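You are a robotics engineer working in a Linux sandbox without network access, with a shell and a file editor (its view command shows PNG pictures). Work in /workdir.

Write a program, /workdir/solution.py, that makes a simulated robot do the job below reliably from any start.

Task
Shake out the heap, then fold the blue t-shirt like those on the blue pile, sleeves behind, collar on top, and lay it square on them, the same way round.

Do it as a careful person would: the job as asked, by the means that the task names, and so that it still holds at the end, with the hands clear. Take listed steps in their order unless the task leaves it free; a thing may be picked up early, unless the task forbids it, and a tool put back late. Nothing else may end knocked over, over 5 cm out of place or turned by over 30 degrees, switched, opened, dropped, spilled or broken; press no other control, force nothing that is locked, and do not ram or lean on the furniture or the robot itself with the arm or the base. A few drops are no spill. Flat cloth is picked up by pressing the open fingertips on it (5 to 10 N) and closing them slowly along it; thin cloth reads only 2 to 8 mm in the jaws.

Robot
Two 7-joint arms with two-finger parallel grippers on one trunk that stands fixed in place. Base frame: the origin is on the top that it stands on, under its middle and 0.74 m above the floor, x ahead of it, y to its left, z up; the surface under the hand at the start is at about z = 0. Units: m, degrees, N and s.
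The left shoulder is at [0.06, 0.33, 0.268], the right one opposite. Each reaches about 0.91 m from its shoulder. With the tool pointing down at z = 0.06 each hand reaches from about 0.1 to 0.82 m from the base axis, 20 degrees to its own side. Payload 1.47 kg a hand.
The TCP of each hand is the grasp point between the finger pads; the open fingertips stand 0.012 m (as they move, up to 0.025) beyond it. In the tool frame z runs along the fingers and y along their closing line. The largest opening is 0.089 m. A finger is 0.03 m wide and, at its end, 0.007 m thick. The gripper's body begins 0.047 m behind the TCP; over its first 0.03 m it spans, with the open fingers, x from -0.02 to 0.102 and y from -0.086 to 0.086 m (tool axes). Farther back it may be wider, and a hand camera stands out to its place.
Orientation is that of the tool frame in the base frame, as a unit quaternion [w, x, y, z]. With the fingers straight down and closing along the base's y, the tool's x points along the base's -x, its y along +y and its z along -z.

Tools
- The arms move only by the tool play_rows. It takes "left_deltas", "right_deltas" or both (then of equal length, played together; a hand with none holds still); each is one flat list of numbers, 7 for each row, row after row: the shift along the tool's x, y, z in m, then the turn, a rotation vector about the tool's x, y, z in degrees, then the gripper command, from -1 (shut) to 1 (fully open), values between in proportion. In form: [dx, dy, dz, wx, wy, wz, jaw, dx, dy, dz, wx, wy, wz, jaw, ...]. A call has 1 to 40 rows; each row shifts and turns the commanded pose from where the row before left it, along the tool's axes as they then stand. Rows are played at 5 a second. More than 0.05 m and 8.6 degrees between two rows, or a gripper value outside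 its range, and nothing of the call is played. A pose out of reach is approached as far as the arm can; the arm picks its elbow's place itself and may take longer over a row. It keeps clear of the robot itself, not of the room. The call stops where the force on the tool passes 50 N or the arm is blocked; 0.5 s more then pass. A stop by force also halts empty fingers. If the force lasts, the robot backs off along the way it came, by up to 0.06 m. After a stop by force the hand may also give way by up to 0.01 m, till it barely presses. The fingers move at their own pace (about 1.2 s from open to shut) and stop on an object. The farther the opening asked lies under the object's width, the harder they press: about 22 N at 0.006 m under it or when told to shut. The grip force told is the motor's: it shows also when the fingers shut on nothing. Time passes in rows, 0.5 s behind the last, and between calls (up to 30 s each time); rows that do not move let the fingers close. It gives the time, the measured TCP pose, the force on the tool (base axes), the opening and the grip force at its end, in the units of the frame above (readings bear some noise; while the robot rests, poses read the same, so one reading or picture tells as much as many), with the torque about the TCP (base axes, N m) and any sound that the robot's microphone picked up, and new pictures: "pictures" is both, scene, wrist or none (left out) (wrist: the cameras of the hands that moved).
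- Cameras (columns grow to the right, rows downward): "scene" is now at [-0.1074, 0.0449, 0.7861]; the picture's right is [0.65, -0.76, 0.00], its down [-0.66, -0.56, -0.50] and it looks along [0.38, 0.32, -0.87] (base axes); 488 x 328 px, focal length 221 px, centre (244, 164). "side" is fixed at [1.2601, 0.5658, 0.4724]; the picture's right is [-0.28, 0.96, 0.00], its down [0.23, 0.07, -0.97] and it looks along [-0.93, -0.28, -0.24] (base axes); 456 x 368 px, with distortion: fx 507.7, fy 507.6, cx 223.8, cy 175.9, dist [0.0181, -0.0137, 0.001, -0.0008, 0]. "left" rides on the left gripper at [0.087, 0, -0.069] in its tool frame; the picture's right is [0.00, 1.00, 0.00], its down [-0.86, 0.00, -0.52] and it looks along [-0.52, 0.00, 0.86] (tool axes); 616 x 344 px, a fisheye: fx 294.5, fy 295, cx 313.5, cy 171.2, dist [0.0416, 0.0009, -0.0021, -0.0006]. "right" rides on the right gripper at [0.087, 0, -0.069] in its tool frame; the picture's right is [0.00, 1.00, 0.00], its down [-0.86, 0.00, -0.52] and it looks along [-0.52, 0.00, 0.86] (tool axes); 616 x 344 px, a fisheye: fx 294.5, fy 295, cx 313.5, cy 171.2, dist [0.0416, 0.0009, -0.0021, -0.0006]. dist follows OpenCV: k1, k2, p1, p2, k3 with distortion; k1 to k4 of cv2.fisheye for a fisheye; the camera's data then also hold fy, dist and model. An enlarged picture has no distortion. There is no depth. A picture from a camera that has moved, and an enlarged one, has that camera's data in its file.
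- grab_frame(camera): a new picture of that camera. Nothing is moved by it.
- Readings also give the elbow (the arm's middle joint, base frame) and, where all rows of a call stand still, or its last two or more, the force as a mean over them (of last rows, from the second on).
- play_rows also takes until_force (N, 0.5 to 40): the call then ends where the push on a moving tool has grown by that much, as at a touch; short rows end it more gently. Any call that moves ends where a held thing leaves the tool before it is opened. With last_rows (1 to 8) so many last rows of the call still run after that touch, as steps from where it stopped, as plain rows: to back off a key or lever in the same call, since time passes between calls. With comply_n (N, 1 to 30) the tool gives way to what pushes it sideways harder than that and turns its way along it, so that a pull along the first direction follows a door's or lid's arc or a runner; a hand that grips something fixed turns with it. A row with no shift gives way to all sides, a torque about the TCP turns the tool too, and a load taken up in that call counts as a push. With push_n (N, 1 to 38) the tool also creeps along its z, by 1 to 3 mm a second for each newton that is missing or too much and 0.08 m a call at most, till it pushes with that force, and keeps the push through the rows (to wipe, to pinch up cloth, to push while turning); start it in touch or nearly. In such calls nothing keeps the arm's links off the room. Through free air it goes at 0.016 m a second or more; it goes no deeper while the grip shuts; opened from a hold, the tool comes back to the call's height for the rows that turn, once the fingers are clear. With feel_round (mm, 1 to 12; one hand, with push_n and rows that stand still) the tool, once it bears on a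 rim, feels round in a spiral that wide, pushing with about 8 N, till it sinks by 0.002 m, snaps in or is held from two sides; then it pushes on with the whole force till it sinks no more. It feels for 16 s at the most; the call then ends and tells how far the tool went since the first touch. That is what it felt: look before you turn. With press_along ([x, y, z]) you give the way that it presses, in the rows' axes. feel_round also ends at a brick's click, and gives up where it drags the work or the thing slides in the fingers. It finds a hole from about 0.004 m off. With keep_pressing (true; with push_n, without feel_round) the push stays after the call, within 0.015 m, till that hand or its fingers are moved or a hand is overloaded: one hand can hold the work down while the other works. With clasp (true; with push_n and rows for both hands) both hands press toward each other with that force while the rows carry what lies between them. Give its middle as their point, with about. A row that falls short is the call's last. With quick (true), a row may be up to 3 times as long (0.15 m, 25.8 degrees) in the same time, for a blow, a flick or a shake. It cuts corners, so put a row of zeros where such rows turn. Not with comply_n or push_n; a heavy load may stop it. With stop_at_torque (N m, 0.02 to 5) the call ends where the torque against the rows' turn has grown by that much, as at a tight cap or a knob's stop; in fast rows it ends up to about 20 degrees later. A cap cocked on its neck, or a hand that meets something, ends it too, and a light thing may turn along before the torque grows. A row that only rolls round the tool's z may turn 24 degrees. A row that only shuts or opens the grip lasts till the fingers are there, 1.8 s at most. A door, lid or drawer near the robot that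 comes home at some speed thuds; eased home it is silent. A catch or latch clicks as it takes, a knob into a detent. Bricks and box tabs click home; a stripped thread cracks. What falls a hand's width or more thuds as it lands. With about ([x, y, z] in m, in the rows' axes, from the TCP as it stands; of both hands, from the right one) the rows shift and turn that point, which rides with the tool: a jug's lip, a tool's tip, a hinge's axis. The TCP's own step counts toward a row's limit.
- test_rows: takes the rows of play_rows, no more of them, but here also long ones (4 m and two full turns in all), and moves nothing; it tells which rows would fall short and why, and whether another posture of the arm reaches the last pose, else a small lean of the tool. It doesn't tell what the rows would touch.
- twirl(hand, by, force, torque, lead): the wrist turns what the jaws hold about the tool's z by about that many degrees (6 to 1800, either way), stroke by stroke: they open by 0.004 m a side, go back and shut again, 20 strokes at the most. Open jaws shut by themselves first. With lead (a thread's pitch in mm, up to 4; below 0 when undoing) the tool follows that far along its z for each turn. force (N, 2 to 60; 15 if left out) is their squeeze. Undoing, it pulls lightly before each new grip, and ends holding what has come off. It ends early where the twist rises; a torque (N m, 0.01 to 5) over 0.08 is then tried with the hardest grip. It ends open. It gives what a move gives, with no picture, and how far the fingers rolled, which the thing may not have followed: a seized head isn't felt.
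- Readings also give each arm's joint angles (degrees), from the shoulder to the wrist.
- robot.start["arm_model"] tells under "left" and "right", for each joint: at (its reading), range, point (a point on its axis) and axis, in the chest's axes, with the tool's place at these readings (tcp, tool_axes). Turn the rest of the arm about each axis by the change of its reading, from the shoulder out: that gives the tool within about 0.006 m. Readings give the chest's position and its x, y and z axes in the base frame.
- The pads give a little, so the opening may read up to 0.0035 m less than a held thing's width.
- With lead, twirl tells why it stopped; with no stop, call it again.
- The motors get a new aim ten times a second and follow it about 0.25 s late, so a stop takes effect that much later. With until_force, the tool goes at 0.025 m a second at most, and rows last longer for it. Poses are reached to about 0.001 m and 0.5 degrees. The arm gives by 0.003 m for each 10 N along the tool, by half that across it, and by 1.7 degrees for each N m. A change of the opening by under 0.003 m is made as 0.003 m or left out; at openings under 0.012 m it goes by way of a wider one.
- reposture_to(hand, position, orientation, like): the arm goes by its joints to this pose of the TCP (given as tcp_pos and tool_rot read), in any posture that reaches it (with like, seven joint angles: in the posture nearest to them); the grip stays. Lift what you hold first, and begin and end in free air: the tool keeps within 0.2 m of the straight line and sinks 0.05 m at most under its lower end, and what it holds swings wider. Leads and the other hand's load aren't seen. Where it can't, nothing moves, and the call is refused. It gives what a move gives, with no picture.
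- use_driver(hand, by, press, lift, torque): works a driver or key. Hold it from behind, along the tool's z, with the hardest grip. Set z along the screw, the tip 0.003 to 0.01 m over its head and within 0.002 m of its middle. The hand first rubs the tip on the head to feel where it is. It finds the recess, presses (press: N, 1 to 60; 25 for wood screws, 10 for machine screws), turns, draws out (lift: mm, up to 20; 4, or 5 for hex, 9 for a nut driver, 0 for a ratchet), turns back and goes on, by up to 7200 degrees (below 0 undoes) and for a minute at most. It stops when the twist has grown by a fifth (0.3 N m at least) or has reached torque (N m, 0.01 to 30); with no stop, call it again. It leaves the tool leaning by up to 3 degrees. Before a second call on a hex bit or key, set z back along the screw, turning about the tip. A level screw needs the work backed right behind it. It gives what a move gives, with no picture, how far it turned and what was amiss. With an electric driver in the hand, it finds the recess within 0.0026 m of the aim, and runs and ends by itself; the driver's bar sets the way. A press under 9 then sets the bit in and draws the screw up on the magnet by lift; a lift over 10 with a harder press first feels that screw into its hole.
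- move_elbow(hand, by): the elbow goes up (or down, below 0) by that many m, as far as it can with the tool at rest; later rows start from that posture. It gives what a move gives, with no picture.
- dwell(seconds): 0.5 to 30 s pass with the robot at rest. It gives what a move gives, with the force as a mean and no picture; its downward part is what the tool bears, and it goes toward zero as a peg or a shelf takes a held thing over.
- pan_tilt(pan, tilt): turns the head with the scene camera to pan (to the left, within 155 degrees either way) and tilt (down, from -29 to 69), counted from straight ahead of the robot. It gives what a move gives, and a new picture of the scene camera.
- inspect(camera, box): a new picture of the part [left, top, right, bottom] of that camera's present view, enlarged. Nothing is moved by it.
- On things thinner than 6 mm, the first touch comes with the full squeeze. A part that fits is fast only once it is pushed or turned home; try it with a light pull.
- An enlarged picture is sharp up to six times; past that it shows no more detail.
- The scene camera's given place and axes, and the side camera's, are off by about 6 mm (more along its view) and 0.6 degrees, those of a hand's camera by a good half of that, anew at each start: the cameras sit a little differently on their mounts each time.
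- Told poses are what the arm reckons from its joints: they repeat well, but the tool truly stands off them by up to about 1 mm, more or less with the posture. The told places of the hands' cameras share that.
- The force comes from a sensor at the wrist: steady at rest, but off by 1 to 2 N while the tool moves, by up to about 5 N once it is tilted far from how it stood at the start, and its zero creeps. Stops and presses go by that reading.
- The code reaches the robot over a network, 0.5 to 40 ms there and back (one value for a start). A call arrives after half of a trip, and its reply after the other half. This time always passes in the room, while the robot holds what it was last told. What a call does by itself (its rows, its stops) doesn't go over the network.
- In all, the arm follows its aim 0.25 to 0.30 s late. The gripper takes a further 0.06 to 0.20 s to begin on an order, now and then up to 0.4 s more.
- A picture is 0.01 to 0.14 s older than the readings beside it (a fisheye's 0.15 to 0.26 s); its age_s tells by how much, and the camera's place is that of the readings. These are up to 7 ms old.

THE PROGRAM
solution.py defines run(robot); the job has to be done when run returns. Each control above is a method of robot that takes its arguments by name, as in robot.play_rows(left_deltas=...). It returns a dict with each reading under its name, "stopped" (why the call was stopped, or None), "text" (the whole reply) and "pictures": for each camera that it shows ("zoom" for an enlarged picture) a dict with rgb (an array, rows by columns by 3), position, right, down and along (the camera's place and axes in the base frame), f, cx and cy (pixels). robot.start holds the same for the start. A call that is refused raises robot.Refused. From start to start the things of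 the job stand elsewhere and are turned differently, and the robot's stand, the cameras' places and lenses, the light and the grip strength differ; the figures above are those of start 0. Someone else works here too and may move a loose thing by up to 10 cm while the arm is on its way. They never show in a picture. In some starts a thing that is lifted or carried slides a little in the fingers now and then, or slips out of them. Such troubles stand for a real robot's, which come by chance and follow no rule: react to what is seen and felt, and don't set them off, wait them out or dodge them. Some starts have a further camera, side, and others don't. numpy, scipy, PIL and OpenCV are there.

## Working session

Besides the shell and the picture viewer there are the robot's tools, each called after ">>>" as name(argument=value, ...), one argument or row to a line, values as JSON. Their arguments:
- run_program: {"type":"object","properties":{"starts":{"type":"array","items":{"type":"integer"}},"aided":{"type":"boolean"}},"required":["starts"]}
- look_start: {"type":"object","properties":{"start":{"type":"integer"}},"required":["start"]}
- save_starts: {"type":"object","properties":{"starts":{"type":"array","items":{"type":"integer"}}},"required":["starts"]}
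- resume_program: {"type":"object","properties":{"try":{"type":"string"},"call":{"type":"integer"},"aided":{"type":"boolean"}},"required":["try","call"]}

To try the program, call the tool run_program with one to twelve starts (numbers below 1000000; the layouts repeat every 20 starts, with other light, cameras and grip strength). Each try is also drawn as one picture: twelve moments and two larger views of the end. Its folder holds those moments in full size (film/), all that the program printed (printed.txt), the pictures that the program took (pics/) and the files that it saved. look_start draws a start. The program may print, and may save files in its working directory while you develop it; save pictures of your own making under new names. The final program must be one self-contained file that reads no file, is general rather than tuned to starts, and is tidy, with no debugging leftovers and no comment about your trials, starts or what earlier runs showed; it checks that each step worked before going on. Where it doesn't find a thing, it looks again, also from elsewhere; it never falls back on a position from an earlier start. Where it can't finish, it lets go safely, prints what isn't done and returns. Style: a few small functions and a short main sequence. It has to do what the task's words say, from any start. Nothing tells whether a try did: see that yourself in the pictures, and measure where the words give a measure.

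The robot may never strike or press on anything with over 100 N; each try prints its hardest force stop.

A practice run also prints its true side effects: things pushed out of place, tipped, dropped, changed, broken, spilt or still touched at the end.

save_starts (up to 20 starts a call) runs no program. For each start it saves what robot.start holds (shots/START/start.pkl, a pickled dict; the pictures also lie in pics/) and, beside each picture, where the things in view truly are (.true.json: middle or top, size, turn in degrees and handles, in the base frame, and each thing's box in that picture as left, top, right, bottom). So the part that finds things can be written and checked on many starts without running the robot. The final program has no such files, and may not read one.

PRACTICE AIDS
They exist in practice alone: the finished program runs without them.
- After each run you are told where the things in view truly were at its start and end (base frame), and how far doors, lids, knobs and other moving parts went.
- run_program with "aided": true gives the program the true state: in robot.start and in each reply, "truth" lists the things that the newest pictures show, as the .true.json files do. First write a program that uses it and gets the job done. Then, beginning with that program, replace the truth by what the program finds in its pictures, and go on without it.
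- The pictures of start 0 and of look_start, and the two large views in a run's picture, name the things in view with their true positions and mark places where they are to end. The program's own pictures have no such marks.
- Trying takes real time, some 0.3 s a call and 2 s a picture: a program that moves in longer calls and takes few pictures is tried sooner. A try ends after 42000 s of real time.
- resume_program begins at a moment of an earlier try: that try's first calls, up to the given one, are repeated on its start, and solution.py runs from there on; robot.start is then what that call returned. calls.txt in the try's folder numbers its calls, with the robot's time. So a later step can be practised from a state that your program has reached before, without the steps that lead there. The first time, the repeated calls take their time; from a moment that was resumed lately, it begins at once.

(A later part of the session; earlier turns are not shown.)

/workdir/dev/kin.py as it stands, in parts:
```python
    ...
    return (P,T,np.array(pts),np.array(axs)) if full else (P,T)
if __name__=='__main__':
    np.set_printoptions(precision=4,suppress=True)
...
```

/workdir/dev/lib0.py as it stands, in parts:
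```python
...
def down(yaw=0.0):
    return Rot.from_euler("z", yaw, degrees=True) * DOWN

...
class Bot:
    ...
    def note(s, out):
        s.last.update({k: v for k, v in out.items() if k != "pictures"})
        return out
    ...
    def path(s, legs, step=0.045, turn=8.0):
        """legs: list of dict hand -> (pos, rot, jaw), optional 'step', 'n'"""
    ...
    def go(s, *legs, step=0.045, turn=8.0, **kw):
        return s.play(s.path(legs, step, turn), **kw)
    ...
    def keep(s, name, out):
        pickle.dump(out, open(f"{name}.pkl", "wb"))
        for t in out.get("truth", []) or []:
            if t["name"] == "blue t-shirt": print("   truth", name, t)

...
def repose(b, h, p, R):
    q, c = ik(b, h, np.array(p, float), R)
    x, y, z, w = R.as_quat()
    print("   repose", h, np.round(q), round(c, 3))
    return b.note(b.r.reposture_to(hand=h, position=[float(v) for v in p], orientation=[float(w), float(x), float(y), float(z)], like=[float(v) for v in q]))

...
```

```bash
cd /workdir; cat runs/003_start0/calls.txt; grep -E '^\[' runs/003_start0/printed.txt; ls runs/003_start0/pics/*.png; cat > dev/mont.py <<'EOF'
import sys,cv2,numpy as np,os
def mont(files,out,cols=3,w=520):
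    ims=[]
    for f in files:
        im=cv2.imread(f) if isinstance(f,str) else f
        s=w/im.shape[1]; im=cv2.resize(im,None,fx=s,fy=s,interpolation=cv2.INTER_AREA if s<1 else cv2.INTER_CUBIC)
        if isinstance(f,str): cv2.putText(im,os.path.basename(f)[:-4],(3,14),0,0.5,(0,255,255),1)
        ims.append(im)
    rows=[]
    for i in range(0,len(ims),cols):
        r=ims[i:i+cols]; H=max(a.shape[0] for a in r)
        row=np.zeros((H,w*cols,3),np.uint8)
        for k,a in enumerate(r): row[:a.shape[0],k*w:k*w+a.shape[1]]=a[:,:w]
        rows.append(row)
    cv2.imwrite(out,np.vstack(rows))
if __name__=='__main__':
    mont(sys.argv[3:],'/workdir/v/m.png',int(sys.argv[1]),int(sys.argv[2]))
EOF
python3 dev/mont.py 3 520 $(ls runs/003_start0/pics/*.png | grep -v 000_)
```

```text
1 4.3 s reposture_to
2 7.7 s reposture_to
3 9.8 s play_rows
4 11.5 s play_rows
5 14.5 s play_rows
6 16.9 s play_rows
7 20.8 s play_rows
8 20.9 s grab_frame
9 22.4 s pan_tilt
10 26.2 s reposture_to
11 26.2 s grab_frame
[start] t=0.0 wall=0 
[natural] t=7.7 wall=7 
[above] t=9.8 wall=10 
[down] t=11.5 wall=22 
[shut] t=14.5 wall=87 
[half] t=16.9 wall=145 
[up] t=20.8 wall=229 
[side] t=26.2 wall=325 
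[end] t=26.2 wall=327 
runs/003_start0/pics/000_left.png
runs/003_start0/pics/000_right.png
runs/003_start0/pics/000_scene.png
runs/003_start0/pics/000_side.png
runs/003_start0/pics/004_left.png
runs/003_start0/pics/004_scene.png
runs/003_start0/pics/006_left.png
runs/003_start0/pics/007_left.png
runs/003_start0/pics/007_scene.png
runs/003_start0/pics/008_left.png
runs/003_start0/pics/008_scene.png
runs/003_start0/pics/009_side.png
runs/003_start0/pics/010_scene.png
runs/003_start0/pics/012_right.png
```

View /workdir/v/m.png

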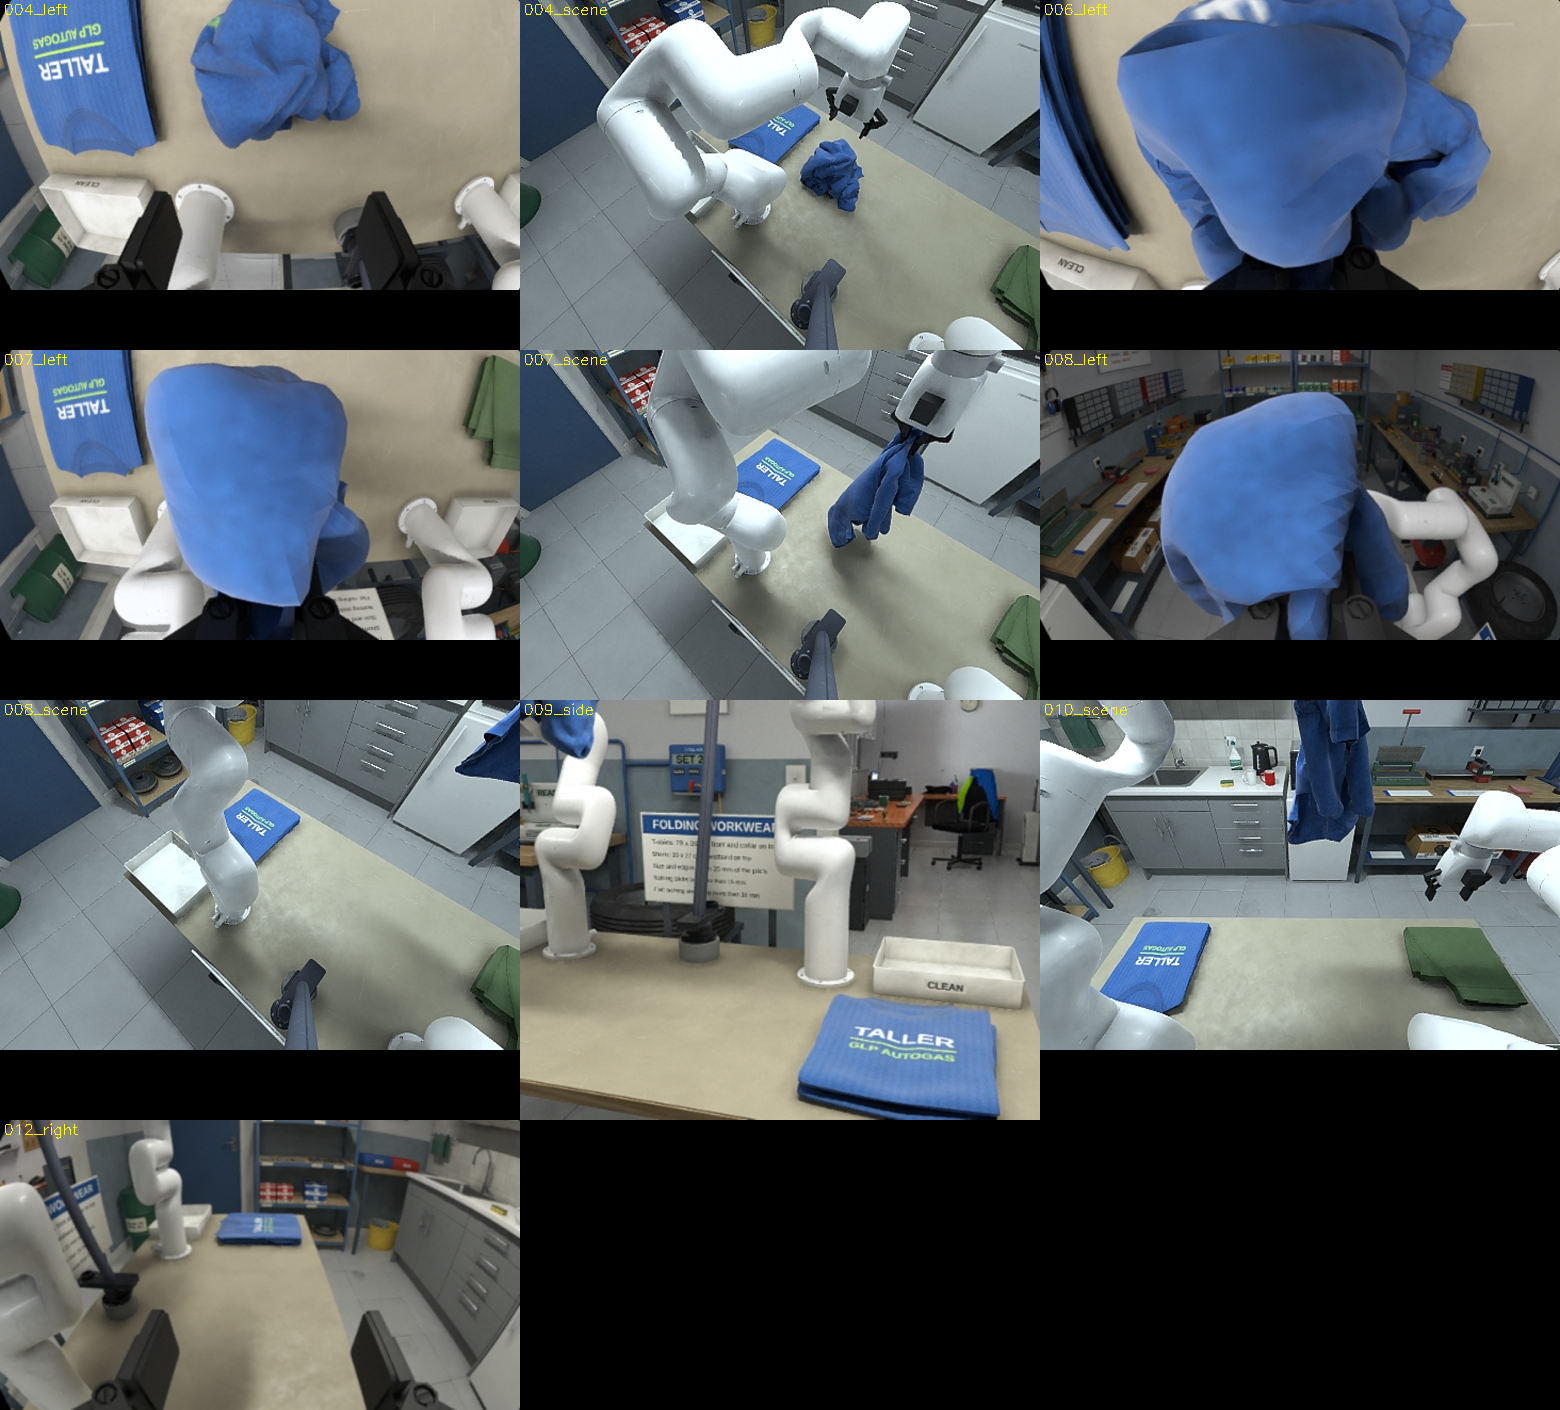

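```bash
which gcc cc g++ clang tcc as ld rustc go node java gfortran perl; python3 --version; python3 -m pip list 2>/dev/null || ls $(python3 -c "import numpy,os;print(os.path.dirname(os.path.dirname(numpy.__file__)))"); lscpu | egrep 'Model name|Flags|MHz' | cut -c1-1500; df -h /workdir | tail -1
```

```text
Python 3.13.15
OpenGL
PIL
__pycache__
absl
absl_py-2.2.2.dist-info
etils
etils-1.12.0.dist-info
fsspec
fsspec-2024.12.0.dist-info
glfw
glfw-2.10.0.dist-info
importlib_resources
importlib_resources-6.4.4.dist-info
mujoco
mujoco-3.10.0.dist-info
mujoco.libs
numpy
numpy-2.3.5.dist-info
numpy.libs
pillow-12.3.0.dist-info
pillow.libs
pyopengl-3.1.10.dist-info
scipy
scipy-1.16.1.dist-info
scipy.libs
typing_extensions-4.15.0.dist-info
typing_extensions.py
zipp
zipp-3.21.0.dist-info
/dev/vda        252G  1.5G   80G   2% /which: no gcc in (/usr/local/sbin:/usr/local/bin:/usr/sbin:/usr/bin:/sbin:/bin)
which: no cc in (/usr/local/sbin:/usr/local/bin:/usr/sbin:/usr/bin:/sbin:/bin)
which: no g++ in (/usr/local/sbin:/usr/local/bin:/usr/sbin:/usr/bin:/sbin:/bin)
which: no clang in (/usr/local/sbin:/usr/local/bin:/usr/sbin:/usr/bin:/sbin:/bin)
which: no tcc in (/usr/local/sbin:/usr/local/bin:/usr/sbin:/usr/bin:/sbin:/bin)
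which: no as in (/usr/local/sbin:/usr/local/bin:/usr/sbin:/usr/bin:/sbin:/bin)
which: no ld in (/usr/local/sbin:/usr/local/bin:/usr/sbin:/usr/bin:/sbin:/bin)
which: no rustc in (/usr/local/sbin:/usr/local/bin:/usr/sbin:/usr/bin:/sbin:/bin)
which: no go in (/usr/local/sbin:/usr/local/bin:/usr/sbin:/usr/bin:/sbin:/bin)
which: no node in (/usr/local/sbin:/usr/local/bin:/usr/sbin:/usr/bin:/sbin:/bin)
which: no java in (/usr/local/sbin:/usr/local/bin:/usr/sbin:/usr/bin:/sbin:/bin)
which: no gfortran in (/usr/local/sbin:/usr/local/bin:/usr/sbin:/usr/bin:/sbin:/bin)
which: no perl in (/usr/local/sbin:/usr/local/bin:/usr/sbin:/usr/bin:/sbin:/bin)
bash: lscpu: command not found
```

```bash
cd /workdir; cat > dev/e3.py <<'EOF'
def run(robot):
    b = Bot(robot); print("T0", time.time())
    repose(b, "left", [0.40, 0.45, 0.35], down(180)); repose(b, "right", [0.40, -0.15, 0.15], down(180))
    for jaw in (1.0, 0.5, 0.0, -0.5, -1.0):
        b.go(dict(right=([0.40, -0.15, 0.035], down(180), jaw), n=6))
        b.go(dict(right=([0.40, -0.15, 0.0],), step=0.004), until_force=3)
        o = b.note(robot.dwell(seconds=0.5))
        print("touch", jaw, o["right_grip_width"], o["right_tcp_pos"], o["right_force"])
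    b.go(dict(right=([0.40, -0.15, 0.03], down(180), 1), n=6))
    b.go(dict(right=([0.40, -0.15, 0.0],), step=0.004), until_force=3); t=b.last["time"]
    o = b.go(dict(right=(None, None, -0.7), n=8, ramp=True), dict(right=(None, None, -1)), push_n=7); print(o["time"]-t, o["text"])
    b.go(dict(right=([0.40, -0.35, 0.35], down(180), 1)))
    t = [t for t in robot.start["truth"] if t["name"] == "blue t-shirt"][0]
    c = np.array(t["centre"])
    o = b.go(dict(left=([c[0], c[1], 0.30], down(180))), pictures="both"); b.keep("a", o)
    print("T1", time.time(), b.last["time"])
    o = b.go(dict(left=([c[0], c[1], t["top_z"] - 0.02],)), dict(left=(None, None, -1)), dict(left=([c[0], c[1], 0.25],)), pictures="both"); b.keep("b", o)
    print("T2", time.time(), b.last["time"], b.last["left_grip_width"])
EOF
cat dev/lib0.py dev/e3.py > solution.py
```

```text
(no output)
```

>>> run_program(
  starts=[20,21,22,23,24,25,26,27,28,29,30,31],
  aided=true,
)

```text
start 20: the program ran to its end; ended at 46 s after 23 calls; force stops 0; side effects: staff tee is still touched; picture: runs/004_start20/film.png
truly, at the start (base frame, m): blue t-shirt middle [0.342, 0.198, 0.044], its own corners (two of the hem, then the upper outer ends) [[0.248, 0.19, 0.004], [0.352, 0.216, 0.002], [0.261, 0.073, 0.012], [0.273, 0.257, 0.001]], the middle of its top edge [0.451, 0.166, 0.005], 12% lying open; folded blue t-shirt middle [0.37, 0.521, 0.029], turned 89.0 degrees; folded blue t-shirt middle [0.364, 0.53, 0.009], turned 87.0 degrees
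truly, at the end (base frame, m): blue t-shirt middle [0.343, 0.19, 0.078], its own corners (two of the hem, then the upper outer ends) [[0.24, 0.182, 0.002], [0.342, 0.22, 0.002], [0.268, 0.068, 0.013], [0.271, 0.257, 0.001]], the middle of its top edge [0.451, 0.166, 0.005], 12% lying open; green shorts middle [0.395, -0.564, 0.04], its own corners (two of the hem, then the upper outer ends) [[0.338, -0.381, 0.031], [0.323, -0.398, 0.042], [0.242, -0.512, 0.033], [0.243, -0.501, 0.043]], the middle of its top edge [0.234, -0.692, 0.049], 33% lying open; folded green shorts middle [0.373, -0.549, 0.024], turned 91.0 degrees; folded blue t-shirt middle [0.37, 0.521, 0.029], turned 89.0 degrees; folded green shorts middle [0.391, -0.535, 0.008], turned 89.0 degrees; folded blue t-shirt middle [0.364, 0.53, 0.009], turned 87.0 degrees
ow's line, as far along as the tool got
touch 0.0 0.0441 [0.4, -0.1506, 0.0239] [0.2, -0.1, 0.6]
   stopped: stopped in row 5 (right hand): the force on the tool changed by as much as was asked; the commanded pose now lies on the row's line, as far along as the tool got
touch -0.5 0.022 [0.4001, -0.1498, 0.0254] [-0.1, 0.1, 0.4]
   stopped: stopped in row 5 (right hand): the force on the tool changed by as much as was asked; the commanded pose now lies on the row's line, as far along as the tool got
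touch -1.0 0.0 [0.3998, -0.15, 0.0246] [-0.3, 0.0, 0.3]
   stopped: stopped in row 7 (right hand): the force on the tool changed by as much as was asked; the commanded pose now lies on the row's line, as far along as the tool got
   stopped: stopped in row 1 (right hand): the held thing left the tool; the commanded pose is now the measured one
1.3999999999999986 time: 35.6
left_tcp_pos: [0.4004, 0.4501, 0.3497]
left_tool_rot: [0.0, 1.0, 0.0, 0.0]
left_force: [0.0, 0.2, -0.2]
left_torque: [-0.03, 0.0, 0.0]
left_grip_width: 0.0889
left_grasp_force: 0.0
left_joint angles: [-19.9, -22.6, 0.4, 119.1, 0.1, 83.5, -19.6]
left_elbow: [0.0001, 0.308, 0.559]
right_tcp_pos: [0.4019, -0.1496, 0.017]
right_tool_rot: [0.0, 1.0, 0.0, 0.001]
right_force: [0.0, 0.1, 0.1]
right_torque: [-0.01, -0.01, 0.0]
right_grip_width: 0.0802
right_grasp_force: 0.0
right_joint angles: [29.7, 10.2, -1.8, 146.5, 0.8, 23.3, 27.3]
right_elbow: [0.151, -0.28, 0.547]
right joints allow a turn about the tool's z of: [190.0, -250.0]
chest position: [-0.0, 0.0001, 0.268]
chest axes: [[1.0, 0.0, 0.0], [0.0, 1.0, 0.0], [0.0, 0.0, 1.0]]
head pan, tilt: [13.7, 58.9]
stopped in row 1 (right hand): the held thing left the tool; the commanded pose is now the measured one
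   truth a {'name': 'blue t-shirt', 'centre': [0.342, 0.198, 0.044], 'corners': [[0.252, 0.268, 0.003], [0.276, 0.053, 0.007], [0.45, 0.126, 0.01], [0.405, 0.273, 0.061]], 'top_z': 0.144, 'own_corners': [[0.248, 0.19, 0.004], [0.352, 0.216, 0.002], [0.261, 0.073, 0.012], [0.273, 0.257, 0.001]], 'lies_open': 0.12, 'neck': [0.451, 0.166, 0.005]}
T1 1798836242.5355787 40.0
   truth b {'name': 'blue t-shirt', 'centre': [0.343, 0.19, 0.078], 'corners': [[0.243, 0.257, 0.022], [0.284, 0.048, 0.008], [0.45, 0.126, 0.01], [0.373, 0.292, 0.009]], 'top_z': 0.269, 'own_corners': [[0.24, 0.182, 0.002], [0.342, 0.22, 0.002], [0.268, 0.068, 0.013], [0.271, 0.257, 0.001]], 'lies_open': 0.12, 'neck': [0.451, 0.166, 0.005]}
T2 1798836395.0614848 45.6 0.0053

start 21: the program ran to its end; ended at 48 s after 23 calls; force stops 0; side effects: staff tee is still touched; picture: runs/004_start21/film.png
truly, at the start (base frame, m): blue t-shirt middle [0.341, 0.198, 0.044], its own corners (two of the hem, then the upper outer ends) [[0.248, 0.19, 0.004], [0.352, 0.216, 0.002], [0.261, 0.073, 0.012], [0.273, 0.257, 0.001]], the middle of its top edge [0.451, 0.166, 0.005], 12% lying open; folded blue t-shirt middle [0.371, 0.526, 0.029], turned 97.0 degrees; folded blue t-shirt middle [0.366, 0.526, 0.009], turned 95.0 degrees
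truly, at the end (base frame, m): blue t-shirt middle [0.342, 0.19, 0.076], its own corners (two of the hem, then the upper outer ends) [[0.237, 0.182, 0.002], [0.344, 0.22, 0.002], [0.266, 0.069, 0.013], [0.271, 0.258, 0.001]], the middle of its top edge [0.451, 0.166, 0.005], 12% lying open; green shorts middle [0.395, -0.564, 0.04], its own corners (two of the hem, then the upper outer ends) [[0.338, -0.381, 0.031], [0.323, -0.398, 0.042], [0.243, -0.512, 0.033], [0.243, -0.501, 0.043]], the middle of its top edge [0.235, -0.692, 0.049], 33% lying open; folded green shorts middle [0.373, -0.549, 0.024], turned 91.0 degrees; folded blue t-shirt middle [0.371, 0.526, 0.029], turned 97.0 degrees; folded green shorts middle [0.391, -0.534, 0.008], turned 89.0 degrees; folded blue t-shirt middle [0.366, 0.526, 0.009], turned 95.0 degrees
far along as the tool got
touch 0.0 0.044 [0.3997, -0.1497, 0.0239] [0.2, -0.4, 1.0]
   stopped: stopped in row 4 (right hand): the force on the tool changed by as much as was asked; the commanded pose now lies on the row's line, as far along as the tool got
touch -0.5 0.022 [0.4005, -0.1503, 0.0255] [0.1, -0.1, 0.6]
   stopped: stopped in row 5 (right hand): the force on the tool changed by as much as was asked; the commanded pose now lies on the row's line, as far along as the tool got
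touch -1.0 0.0 [0.3996, -0.1498, 0.0245] [0.0, -0.1, 0.7]
   stopped: stopped in row 7 (right hand): the force on the tool changed by as much as was asked; the commanded pose now lies on the row's line, as far along as the tool got
   stopped: stopped in row 1 (right hand): the held thing left the tool; the commanded pose is now the measured one
1.2999999999999972 time: 35.5
left_tcp_pos: [0.4003, 0.4501, 0.35]
left_tool_rot: [0.002, 1.0, 0.001, 0.001]
left_force: [0.2, 0.0, 0.3]
left_torque: [-0.01, 0.04, 0.0]
left_grip_width: 0.0888
left_grasp_force: 0.0
left_joint angles: [-17.0, -22.7, -2.0, 119.2, -0.5, 83.4, -18.7]
left_elbow: [-0.0021, 0.3129, 0.5589]
right_tcp_pos: [0.4007, -0.1521, 0.0169]
right_tool_rot: [0.001, 1.0, 0.0, 0.0]
right_force: [0.1, -0.3, 0.9]
right_torque: [0.04, 0.0, 0.01]
right_grip_width: 0.0792
right_grasp_force: 0.1
right_joint angles: [26.4, 9.9, 1.1, 146.9, -0.6, 23.3, 28.1]
right_elbow: [0.1509, -0.284, 0.548]
right joints allow a turn about the tool's z of: [190.0, -250.0]
chest position: [-0.0, 0.0002, 0.268]
chest axes: [[1.0, 0.0, 0.0], [0.0, 1.0, 0.0], [0.0, 0.0, 1.0]]
head pan, tilt: [25.5, 58.7]
stopped in row 1 (right hand): the held thing left the tool; the commanded pose is now the measured one
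   truth a {'name': 'blue t-shirt', 'centre': [0.341, 0.198, 0.044], 'corners': [[0.252, 0.269, 0.003], [0.276, 0.053, 0.007], [0.45, 0.126, 0.01], [0.405, 0.273, 0.061]], 'top_z': 0.144, 'own_corners': [[0.248, 0.19, 0.004], [0.352, 0.216, 0.002], [0.261, 0.073, 0.012], [0.273, 0.257, 0.001]], 'lies_open': 0.12, 'neck': [0.451, 0.166, 0.005]}
T1 1798836243.6890776 40.5
   truth b {'name': 'blue t-shirt', 'centre': [0.342, 0.19, 0.076], 'corners': [[0.243, 0.257, 0.022], [0.281, 0.049, 0.008], [0.45, 0.126, 0.01], [0.372, 0.292, 0.009]], 'top_z': 0.264, 'own_corners': [[0.237, 0.182, 0.002], [0.344, 0.22, 0.002], [0.266, 0.069, 0.013], [0.271, 0.258, 0.001]], 'lies_open': 0.12, 'neck': [0.451, 0.166, 0.005]}
T2 1798836472.2373269 47.8 0.006

start 22: the program ran to its end; ended at 51 s after 23 calls; force stops 0; side effects: staff tee is still touched; picture: runs/004_start22/film.png
truly, at the start (base frame, m): blue t-shirt middle [0.358, 0.177, 0.054], its own corners (two of the hem, then the upper outer ends) [[0.44, 0.138, 0.002], [0.415, 0.155, 0.002], [0.446, 0.225, 0.026], [0.435, 0.218, 0.001]], the middle of its top edge [0.328, 0.186, 0.087], 10% lying open; folded blue t-shirt middle [0.353, 0.535, 0.029], turned 89.0 degrees; folded blue t-shirt middle [0.348, 0.545, 0.009], turned 86.0 degrees
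truly, at the end (base frame, m): blue t-shirt middle [0.362, 0.184, 0.068], its own corners (two of the hem, then the upper outer ends) [[0.44, 0.138, 0.002], [0.415, 0.155, 0.002], [0.447, 0.228, 0.03], [0.438, 0.218, 0.006]], the middle of its top edge [0.348, 0.191, 0.148], 10% lying open; green shorts middle [0.395, -0.564, 0.04], its own corners (two of the hem, then the upper outer ends) [[0.338, -0.381, 0.031], [0.323, -0.398, 0.042], [0.242, -0.512, 0.033], [0.243, -0.501, 0.043]], the middle of its top edge [0.234, -0.692, 0.049], 33% lying open; folded green shorts middle [0.373, -0.549, 0.024], turned 91.0 degrees; folded green shorts middle [0.391, -0.535, 0.008], turned 89.0 degrees; folded blue t-shirt middle [0.353, 0.535, 0.029], turned 89.0 degrees; folded blue t-shirt middle [0.348, 0.545, 0.009], turned 86.0 degrees
7] [-0.1, -0.4, 0.8]
   stopped: stopped in row 5 (right hand): the force on the tool changed by as much as was asked; the commanded pose now lies on the row's line, as far along as the tool got
touch -0.5 0.0221 [0.4009, -0.1506, 0.0252] [0.1, -0.4, 0.4]
   stopped: stopped in row 5 (right hand): the force on the tool changed by as much as was asked; the commanded pose now lies on the row's line, as far along as the tool got
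touch -1.0 0.0 [0.3996, -0.1495, 0.0243] [0.2, -0.1, 0.6]
   stopped: stopped in row 7 (right hand): the force on the tool changed by as much as was asked; the commanded pose now lies on the row's line, as far along as the tool got
   stopped: stopped in row 7 (right hand): the held thing left the tool; the commanded pose is now the measured one
4.5 time: 38.6
left_tcp_pos: [0.4001, 0.4498, 0.3502]
left_tool_rot: [0.002, 1.0, 0.002, -0.002]
left_force: [-0.2, 0.2, 0.2]
left_mean force: [-0.15, 0.06, 0.18]
left_torque: [-0.03, -0.02, 0.0]
left_grip_width: 0.0888
left_grasp_force: 0.1
left_joint angles: [-18.2, -22.5, -1.0, 119.0, -0.3, 83.7, -18.9]
left_elbow: [-0.001, 0.3108, 0.559]
right_tcp_pos: [0.401, -0.15, 0.0251]
right_tool_rot: [0.001, 1.0, 0.001, 0.0]
right_force: [0.6, -0.1, 0.9]
right_mean force: [-0.75, -1.26, 9.55]
right_torque: [0.05, 0.05, 0.0]
right_grip_width: 0.02
right_grasp_force: 0.0
right_joint angles: [24.9, 8.5, 2.8, 146.6, -1.0, 25.0, 28.5]
right_elbow: [0.1449, -0.2879, 0.5501]
right joints allow a turn about the tool's z of: [150.0, -210.0]
chest position: [0.0001, -0.0001, 0.268]
chest axes: [[1.0, 0.0, 0.0], [0.0, 1.0, 0.0], [0.0, 0.0, 1.0]]
head pan, tilt: [20.7, 56.9]
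stopped in row 7 (right hand): the held thing left the tool; the commanded pose is now the measured one
   truth a {'name': 'blue t-shirt', 'centre': [0.358, 0.177, 0.054], 'corners': [[0.273, 0.1, 0.113], [0.434, 0.063, 0.022], [0.44, 0.266, 0.03], [0.346, 0.286, 0.014]], 'top_z': 0.166, 'own_corners': [[0.44, 0.138, 0.002], [0.415, 0.155, 0.002], [0.446, 0.225, 0.026], [0.435, 0.218, 0.001]], 'lies_open': 0.1, 'neck': [0.328, 0.186, 0.087]}
T1 1798836280.4505637 43.1
   truth b {'name': 'blue t-shirt', 'centre': [0.362, 0.184, 0.068], 'corners': [[0.281, 0.229, 0.093], [0.295, 0.099, 0.074], [0.435, 0.063, 0.022], [0.44, 0.269, 0.028]], 'top_z': 0.249, 'own_corners': [[0.44, 0.138, 0.002], [0.415, 0.155, 0.002], [0.447, 0.228, 0.03], [0.438, 0.218, 0.006]], 'lies_open': 0.1, 'neck': [0.348, 0.191, 0.148]}
T2 1798836497.427498 50.5 0.0051

start 23: the program ran to its end; ended at 46 s after 23 calls; force stops 0; side effects: staff tee is still touched; picture: runs/004_start23/film.png
truly, at the start (base frame, m): blue t-shirt middle [0.358, 0.152, 0.044], its own corners (two of the hem, then the upper outer ends) [[0.452, 0.16, 0.003], [0.348, 0.134, 0.002], [0.439, 0.278, 0.012], [0.427, 0.093, 0.001]], the middle of its top edge [0.249, 0.184, 0.005], 12% lying open; folded blue t-shirt middle [0.351, 0.543, 0.029], turned 92.0 degrees; folded blue t-shirt middle [0.345, 0.549, 0.009], turned 90.0 degrees
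truly, at the end (base frame, m): blue t-shirt middle [0.357, 0.16, 0.078], its own corners (two of the hem, then the upper outer ends) [[0.459, 0.166, 0.002], [0.355, 0.13, 0.002], [0.433, 0.282, 0.013], [0.429, 0.093, 0.001]], the middle of its top edge [0.249, 0.184, 0.005], 12% lying open; green shorts middle [0.395, -0.564, 0.04], its own corners (two of the hem, then the upper outer ends) [[0.338, -0.381, 0.031], [0.323, -0.398, 0.042], [0.242, -0.512, 0.033], [0.243, -0.501, 0.043]], the middle of its top edge [0.234, -0.692, 0.049], 33% lying open; folded green shorts middle [0.373, -0.549, 0.024], turned 91.0 degrees; folded green shorts middle [0.391, -0.535, 0.008], turned 89.0 degrees; folded blue t-shirt middle [0.351, 0.543, 0.029], turned 92.0 degrees
[0.4, 0.0, 0.0]
   stopped: stopped in row 5 (right hand): the force on the tool changed by as much as was asked; the commanded pose now lies on the row's line, as far along as the tool got
touch -0.5 0.0218 [0.4004, -0.1498, 0.0253] [0.1, 0.2, 0.3]
   stopped: stopped in row 5 (right hand): the force on the tool changed by as much as was asked; the commanded pose now lies on the row's line, as far along as the tool got
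touch -1.0 0.0 [0.3996, -0.1503, 0.0244] [0.4, 0.2, 0.1]
   stopped: stopped in row 7 (right hand): the force on the tool changed by as much as was asked; the commanded pose now lies on the row's line, as far along as the tool got
   stopped: stopped in row 2 (right hand): the held thing left the tool; the commanded pose is now the measured one
2.0 time: 36.6
left_tcp_pos: [0.3996, 0.4501, 0.3501]
left_tool_rot: [-0.001, 1.0, 0.0, 0.001]
left_force: [0.4, -0.2, -0.3]
left_mean force: [0.25, -0.35, -0.26]
left_torque: [0.04, 0.06, 0.01]
left_grip_width: 0.0889
left_grasp_force: 0.0
left_joint angles: [-18.5, -22.8, -0.8, 119.3, -0.3, 83.4, -19.2]
left_elbow: [-0.0019, 0.31, 0.5582]
right_tcp_pos: [0.4018, -0.1488, 0.0198]
right_tool_rot: [0.0, 1.0, -0.001, 0.001]
right_force: [0.1, 0.2, 0.2]
right_mean force: [-1.98, -0.42, 11.09]
right_torque: [-0.03, 0.01, 0.0]
right_grip_width: 0.0694
right_grasp_force: 0.1
right_joint angles: [24.9, 9.7, 2.9, 146.4, -1.3, 23.8, 29.1]
right_elbow: [0.1501, -0.285, 0.5479]
right joints allow a turn about the tool's z of: [190.0, -250.0]
chest position: [0.0001, -0.0001, 0.268]
chest axes: [[1.0, 0.0, 0.0], [0.0, 1.0, 0.0], [0.0, 0.0, 1.0]]
head pan, tilt: [17.6, 56.7]
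stopped in row 2 (right hand): the held thing left the tool; the commanded pose is now the measured one
   truth a {'name': 'blue t-shirt', 'centre': [0.358, 0.152, 0.044], 'corners': [[0.25, 0.224, 0.01], [0.295, 0.077, 0.061], [0.448, 0.082, 0.003], [0.424, 0.297, 0.007]], 'top_z': 0.144, 'own_corners': [[0.452, 0.16, 0.003], [0.348, 0.134, 0.002], [0.439, 0.278, 0.012], [0.427, 0.093, 0.001]], 'lies_open': 0.12, 'neck': [0.249, 0.184, 0.005]}
T1 1798836270.359058 41.1
   truth b {'name': 'blue t-shirt', 'centre': [0.357, 0.16, 0.078], 'corners': [[0.25, 0.224, 0.01], [0.327, 0.058, 0.009], [0.457, 0.093, 0.022], [0.417, 0.301, 0.008]], 'top_z': 0.262, 'own_corners': [[0.459, 0.166, 0.002], [0.355, 0.13, 0.002], [0.433, 0.282, 0.013], [0.429, 0.093, 0.001]], 'lies_open': 0.12, 'neck': [0.249, 0.184, 0.005]}
T2 1798836407.034223 46.1 0.0047

start 24: the program ran to its end; ended at 52 s after 23 calls; force stops 0; side effects: staff tee is still touched; picture: runs/004_start24/film.png
truly, at the start (base frame, m): blue t-shirt middle [0.358, 0.177, 0.054], its own corners (two of the hem, then the upper outer ends) [[0.44, 0.138, 0.002], [0.415, 0.156, 0.002], [0.446, 0.225, 0.026], [0.435, 0.218, 0.001]], the middle of its top edge [0.328, 0.187, 0.087], 10% lying open; folded blue t-shirt middle [0.36, 0.517, 0.029], turned 92.0 degrees; folded blue t-shirt middle [0.354, 0.523, 0.009], turned 90.0 degrees
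truly, at the end (base frame, m): blue t-shirt middle [0.361, 0.184, 0.068], its own corners (two of the hem, then the upper outer ends) [[0.44, 0.138, 0.002], [0.415, 0.156, 0.002], [0.447, 0.228, 0.029], [0.439, 0.218, 0.007]], the middle of its top edge [0.344, 0.196, 0.144], 10% lying open; green shorts middle [0.395, -0.564, 0.04], its own corners (two of the hem, then the upper outer ends) [[0.338, -0.381, 0.031], [0.323, -0.398, 0.042], [0.243, -0.512, 0.033], [0.243, -0.501, 0.043]], the middle of its top edge [0.235, -0.692, 0.049], 33% lying open; folded green shorts middle [0.373, -0.549, 0.024], turned 91.0 degrees; folded green shorts middle [0.391, -0.534, 0.008], turned 89.0 degrees; folded blue t-shirt middle [0.36, 0.517, 0.029], turned 92.0 degrees; folded blue t-shirt middle [0.354, 0.523, 0.009], turned 90.0 degrees
503, 0.0234] [-0.3, 0.1, 0.1]
   stopped: stopped in row 5 (right hand): the force on the tool changed by as much as was asked; the commanded pose now lies on the row's line, as far along as the tool got
touch -0.5 0.0219 [0.3992, -0.1495, 0.0251] [0.1, -0.1, 0.1]
   stopped: stopped in row 5 (right hand): the force on the tool changed by as much as was asked; the commanded pose now lies on the row's line, as far along as the tool got
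touch -1.0 0.0 [0.4007, -0.1501, 0.0242] [0.3, 0.1, -0.2]
   stopped: stopped in row 7 (right hand): the force on the tool changed by as much as was asked; the commanded pose now lies on the row's line, as far along as the tool got
   stopped: stopped in row 6 (right hand): the held thing left the tool; the commanded pose is now the measured one
4.5 time: 38.4
left_tcp_pos: [0.3996, 0.45, 0.3499]
left_tool_rot: [0.0, 1.0, 0.0, 0.001]
left_force: [-0.2, -0.2, 0.3]
left_mean force: [-0.26, -0.17, 0.36]
left_torque: [0.01, -0.02, 0.0]
left_grip_width: 0.0887
left_grasp_force: 0.2
left_joint angles: [-19.0, -22.8, -0.4, 119.3, -0.1, 83.4, -19.4]
left_elbow: [-0.002, 0.309, 0.5581]
right_tcp_pos: [0.4012, -0.15, 0.025]
right_tool_rot: [0.0, 1.0, 0.001, 0.001]
right_force: [0.2, 0.2, -0.6]
right_mean force: [-0.57, -1.04, 9.44]
right_torque: [-0.02, 0.01, 0.0]
right_grip_width: 0.032
right_grasp_force: 0.6
right_joint angles: [25.6, 8.5, 2.1, 146.7, -0.9, 24.7, 28.4]
right_elbow: [0.145, -0.2869, 0.55]
right joints allow a turn about the tool's z of: [150.0, -210.0]
chest position: [-0.0001, 0.0, 0.268]
chest axes: [[1.0, 0.0, 0.0], [0.0, 1.0, 0.0], [0.0, 0.0, 1.0]]
head pan, tilt: [14.0, 58.7]
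stopped in row 6 (right hand): the held thing left the tool; the commanded pose is now the measured one
   truth a {'name': 'blue t-shirt', 'centre': [0.358, 0.177, 0.054], 'corners': [[0.273, 0.1, 0.113], [0.434, 0.063, 0.022], [0.44, 0.266, 0.03], [0.346, 0.286, 0.014]], 'top_z': 0.166, 'own_corners': [[0.44, 0.138, 0.002], [0.415, 0.156, 0.002], [0.446, 0.225, 0.026], [0.435, 0.218, 0.001]], 'lies_open': 0.1, 'neck': [0.328, 0.187, 0.087]}
T1 1798836248.4904542 43.6
   truth b {'name': 'blue t-shirt', 'centre': [0.361, 0.184, 0.068], 'corners': [[0.295, 0.099, 0.073], [0.435, 0.063, 0.022], [0.441, 0.269, 0.028], [0.28, 0.23, 0.093]], 'top_z': 0.249, 'own_corners': [[0.44, 0.138, 0.002], [0.415, 0.156, 0.002], [0.447, 0.228, 0.029], [0.439, 0.218, 0.007]], 'lies_open': 0.1, 'neck': [0.344, 0.196, 0.144]}
T2 1798836477.1591327 51.7 0.0048

start 25: the program ran to its end; ended at 48 s after 23 calls; force stops 0; side effects: staff tee is still touched; picture: runs/004_start25/film.png
truly, at the start (base frame, m): blue t-shirt middle [0.358, 0.153, 0.044], its own corners (two of the hem, then the upper outer ends) [[0.452, 0.16, 0.003], [0.348, 0.134, 0.002], [0.439, 0.278, 0.012], [0.427, 0.093, 0.001]], the middle of its top edge [0.249, 0.184, 0.005], 12% lying open; folded blue t-shirt middle [0.371, 0.505, 0.029], turned 90.0 degrees; folded blue t-shirt middle [0.365, 0.514, 0.009], turned 88.0 degrees
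truly, at the end (base frame, m): blue t-shirt middle [0.358, 0.161, 0.078], its own corners (two of the hem, then the upper outer ends) [[0.463, 0.172, 0.002], [0.361, 0.129, 0.002], [0.433, 0.282, 0.013], [0.429, 0.093, 0.001]], the middle of its top edge [0.249, 0.184, 0.005], 12% lying open; green shorts middle [0.395, -0.564, 0.04], its own corners (two of the hem, then the upper outer ends) [[0.338, -0.381, 0.031], [0.323, -0.398, 0.042], [0.243, -0.512, 0.033], [0.243, -0.501, 0.043]], the middle of its top edge [0.235, -0.692, 0.049], 33% lying open; folded green shorts middle [0.373, -0.549, 0.024], turned 91.0 degrees; folded green shorts middle [0.391, -0.534, 0.008], turned 89.0 degrees; folded blue t-shirt middle [0.371, 0.505, 0.029], turned 90.0 degrees; folded blue t-shirt middle [0.365, 0.514, 0.009], turned 88.0 degrees
]
   stopped: stopped in row 4 (right hand): the force on the tool changed by as much as was asked; the commanded pose now lies on the row's line, as far along as the tool got
touch -0.5 0.022 [0.3996, -0.15, 0.0252] [-0.2, 0.0, 0.6]
   stopped: stopped in row 5 (right hand): the force on the tool changed by as much as was asked; the commanded pose now lies on the row's line, as far along as the tool got
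touch -1.0 0.0 [0.4006, -0.1501, 0.0245] [0.1, -0.1, 0.4]
   stopped: stopped in row 7 (right hand): the force on the tool changed by as much as was asked; the commanded pose now lies on the row's line, as far along as the tool got
   stopped: stopped in row 2 (right hand): the held thing left the tool; the commanded pose is now the measured one
1.8000000000000043 time: 35.7
left_tcp_pos: [0.4, 0.4502, 0.3501]
left_tool_rot: [0.001, 1.0, 0.0, 0.002]
left_force: [0.1, -0.1, -0.1]
left_mean force: [0.05, -0.14, -0.14]
left_torque: [0.02, 0.02, -0.01]
left_grip_width: 0.0888
left_grasp_force: 0.1
left_joint angles: [-19.1, -22.8, -0.3, 119.3, 0.0, 83.3, -19.4]
left_elbow: [-0.0023, 0.309, 0.5579]
right_tcp_pos: [0.4015, -0.1491, 0.0193]
right_tool_rot: [0.0, 1.0, 0.0, 0.0]
right_force: [0.1, 0.1, 0.0]
right_mean force: [-2.66, -1.42, 11.57]
right_torque: [-0.02, -0.02, 0.0]
right_grip_width: 0.0696
right_grasp_force: 0.1
right_joint angles: [25.6, 9.7, 2.2, 146.4, -0.9, 23.9, 28.6]
right_elbow: [0.1499, -0.2851, 0.5481]
right joints allow a turn about the tool's z of: [190.0, -250.0]
chest position: [0.0001, -0.0001, 0.2679]
chest axes: [[1.0, 0.0, 0.0], [0.0, 1.0, 0.0], [0.0, 0.0, 1.0]]
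head pan, tilt: [19.7, 57.0]
stopped in row 2 (right hand): the held thing left the tool; the commanded pose is now the measured one
   truth a {'name': 'blue t-shirt', 'centre': [0.358, 0.153, 0.044], 'corners': [[0.249, 0.224, 0.01], [0.295, 0.077, 0.061], [0.448, 0.082, 0.003], [0.424, 0.297, 0.007]], 'top_z': 0.144, 'own_corners': [[0.452, 0.16, 0.003], [0.348, 0.134, 0.002], [0.439, 0.278, 0.012], [0.427, 0.093, 0.001]], 'lies_open': 0.12, 'neck': [0.249, 0.184, 0.005]}
T1 1798836241.3204267 40.1
   truth b {'name': 'blue t-shirt', 'centre': [0.358, 0.161, 0.078], 'corners': [[0.249, 0.224, 0.01], [0.327, 0.059, 0.009], [0.457, 0.093, 0.022], [0.418, 0.301, 0.008]], 'top_z': 0.262, 'own_corners': [[0.463, 0.172, 0.002], [0.361, 0.129, 0.002], [0.433, 0.282, 0.013], [0.429, 0.093, 0.001]], 'lies_open': 0.12, 'neck': [0.249, 0.184, 0.005]}
T2 1798836469.9874198 47.6 0.006

start 26: the program ran to its end; ended at 46 s after 23 calls; force stops 0; side effects: staff tee is still touched; picture: runs/004_start26/film.png
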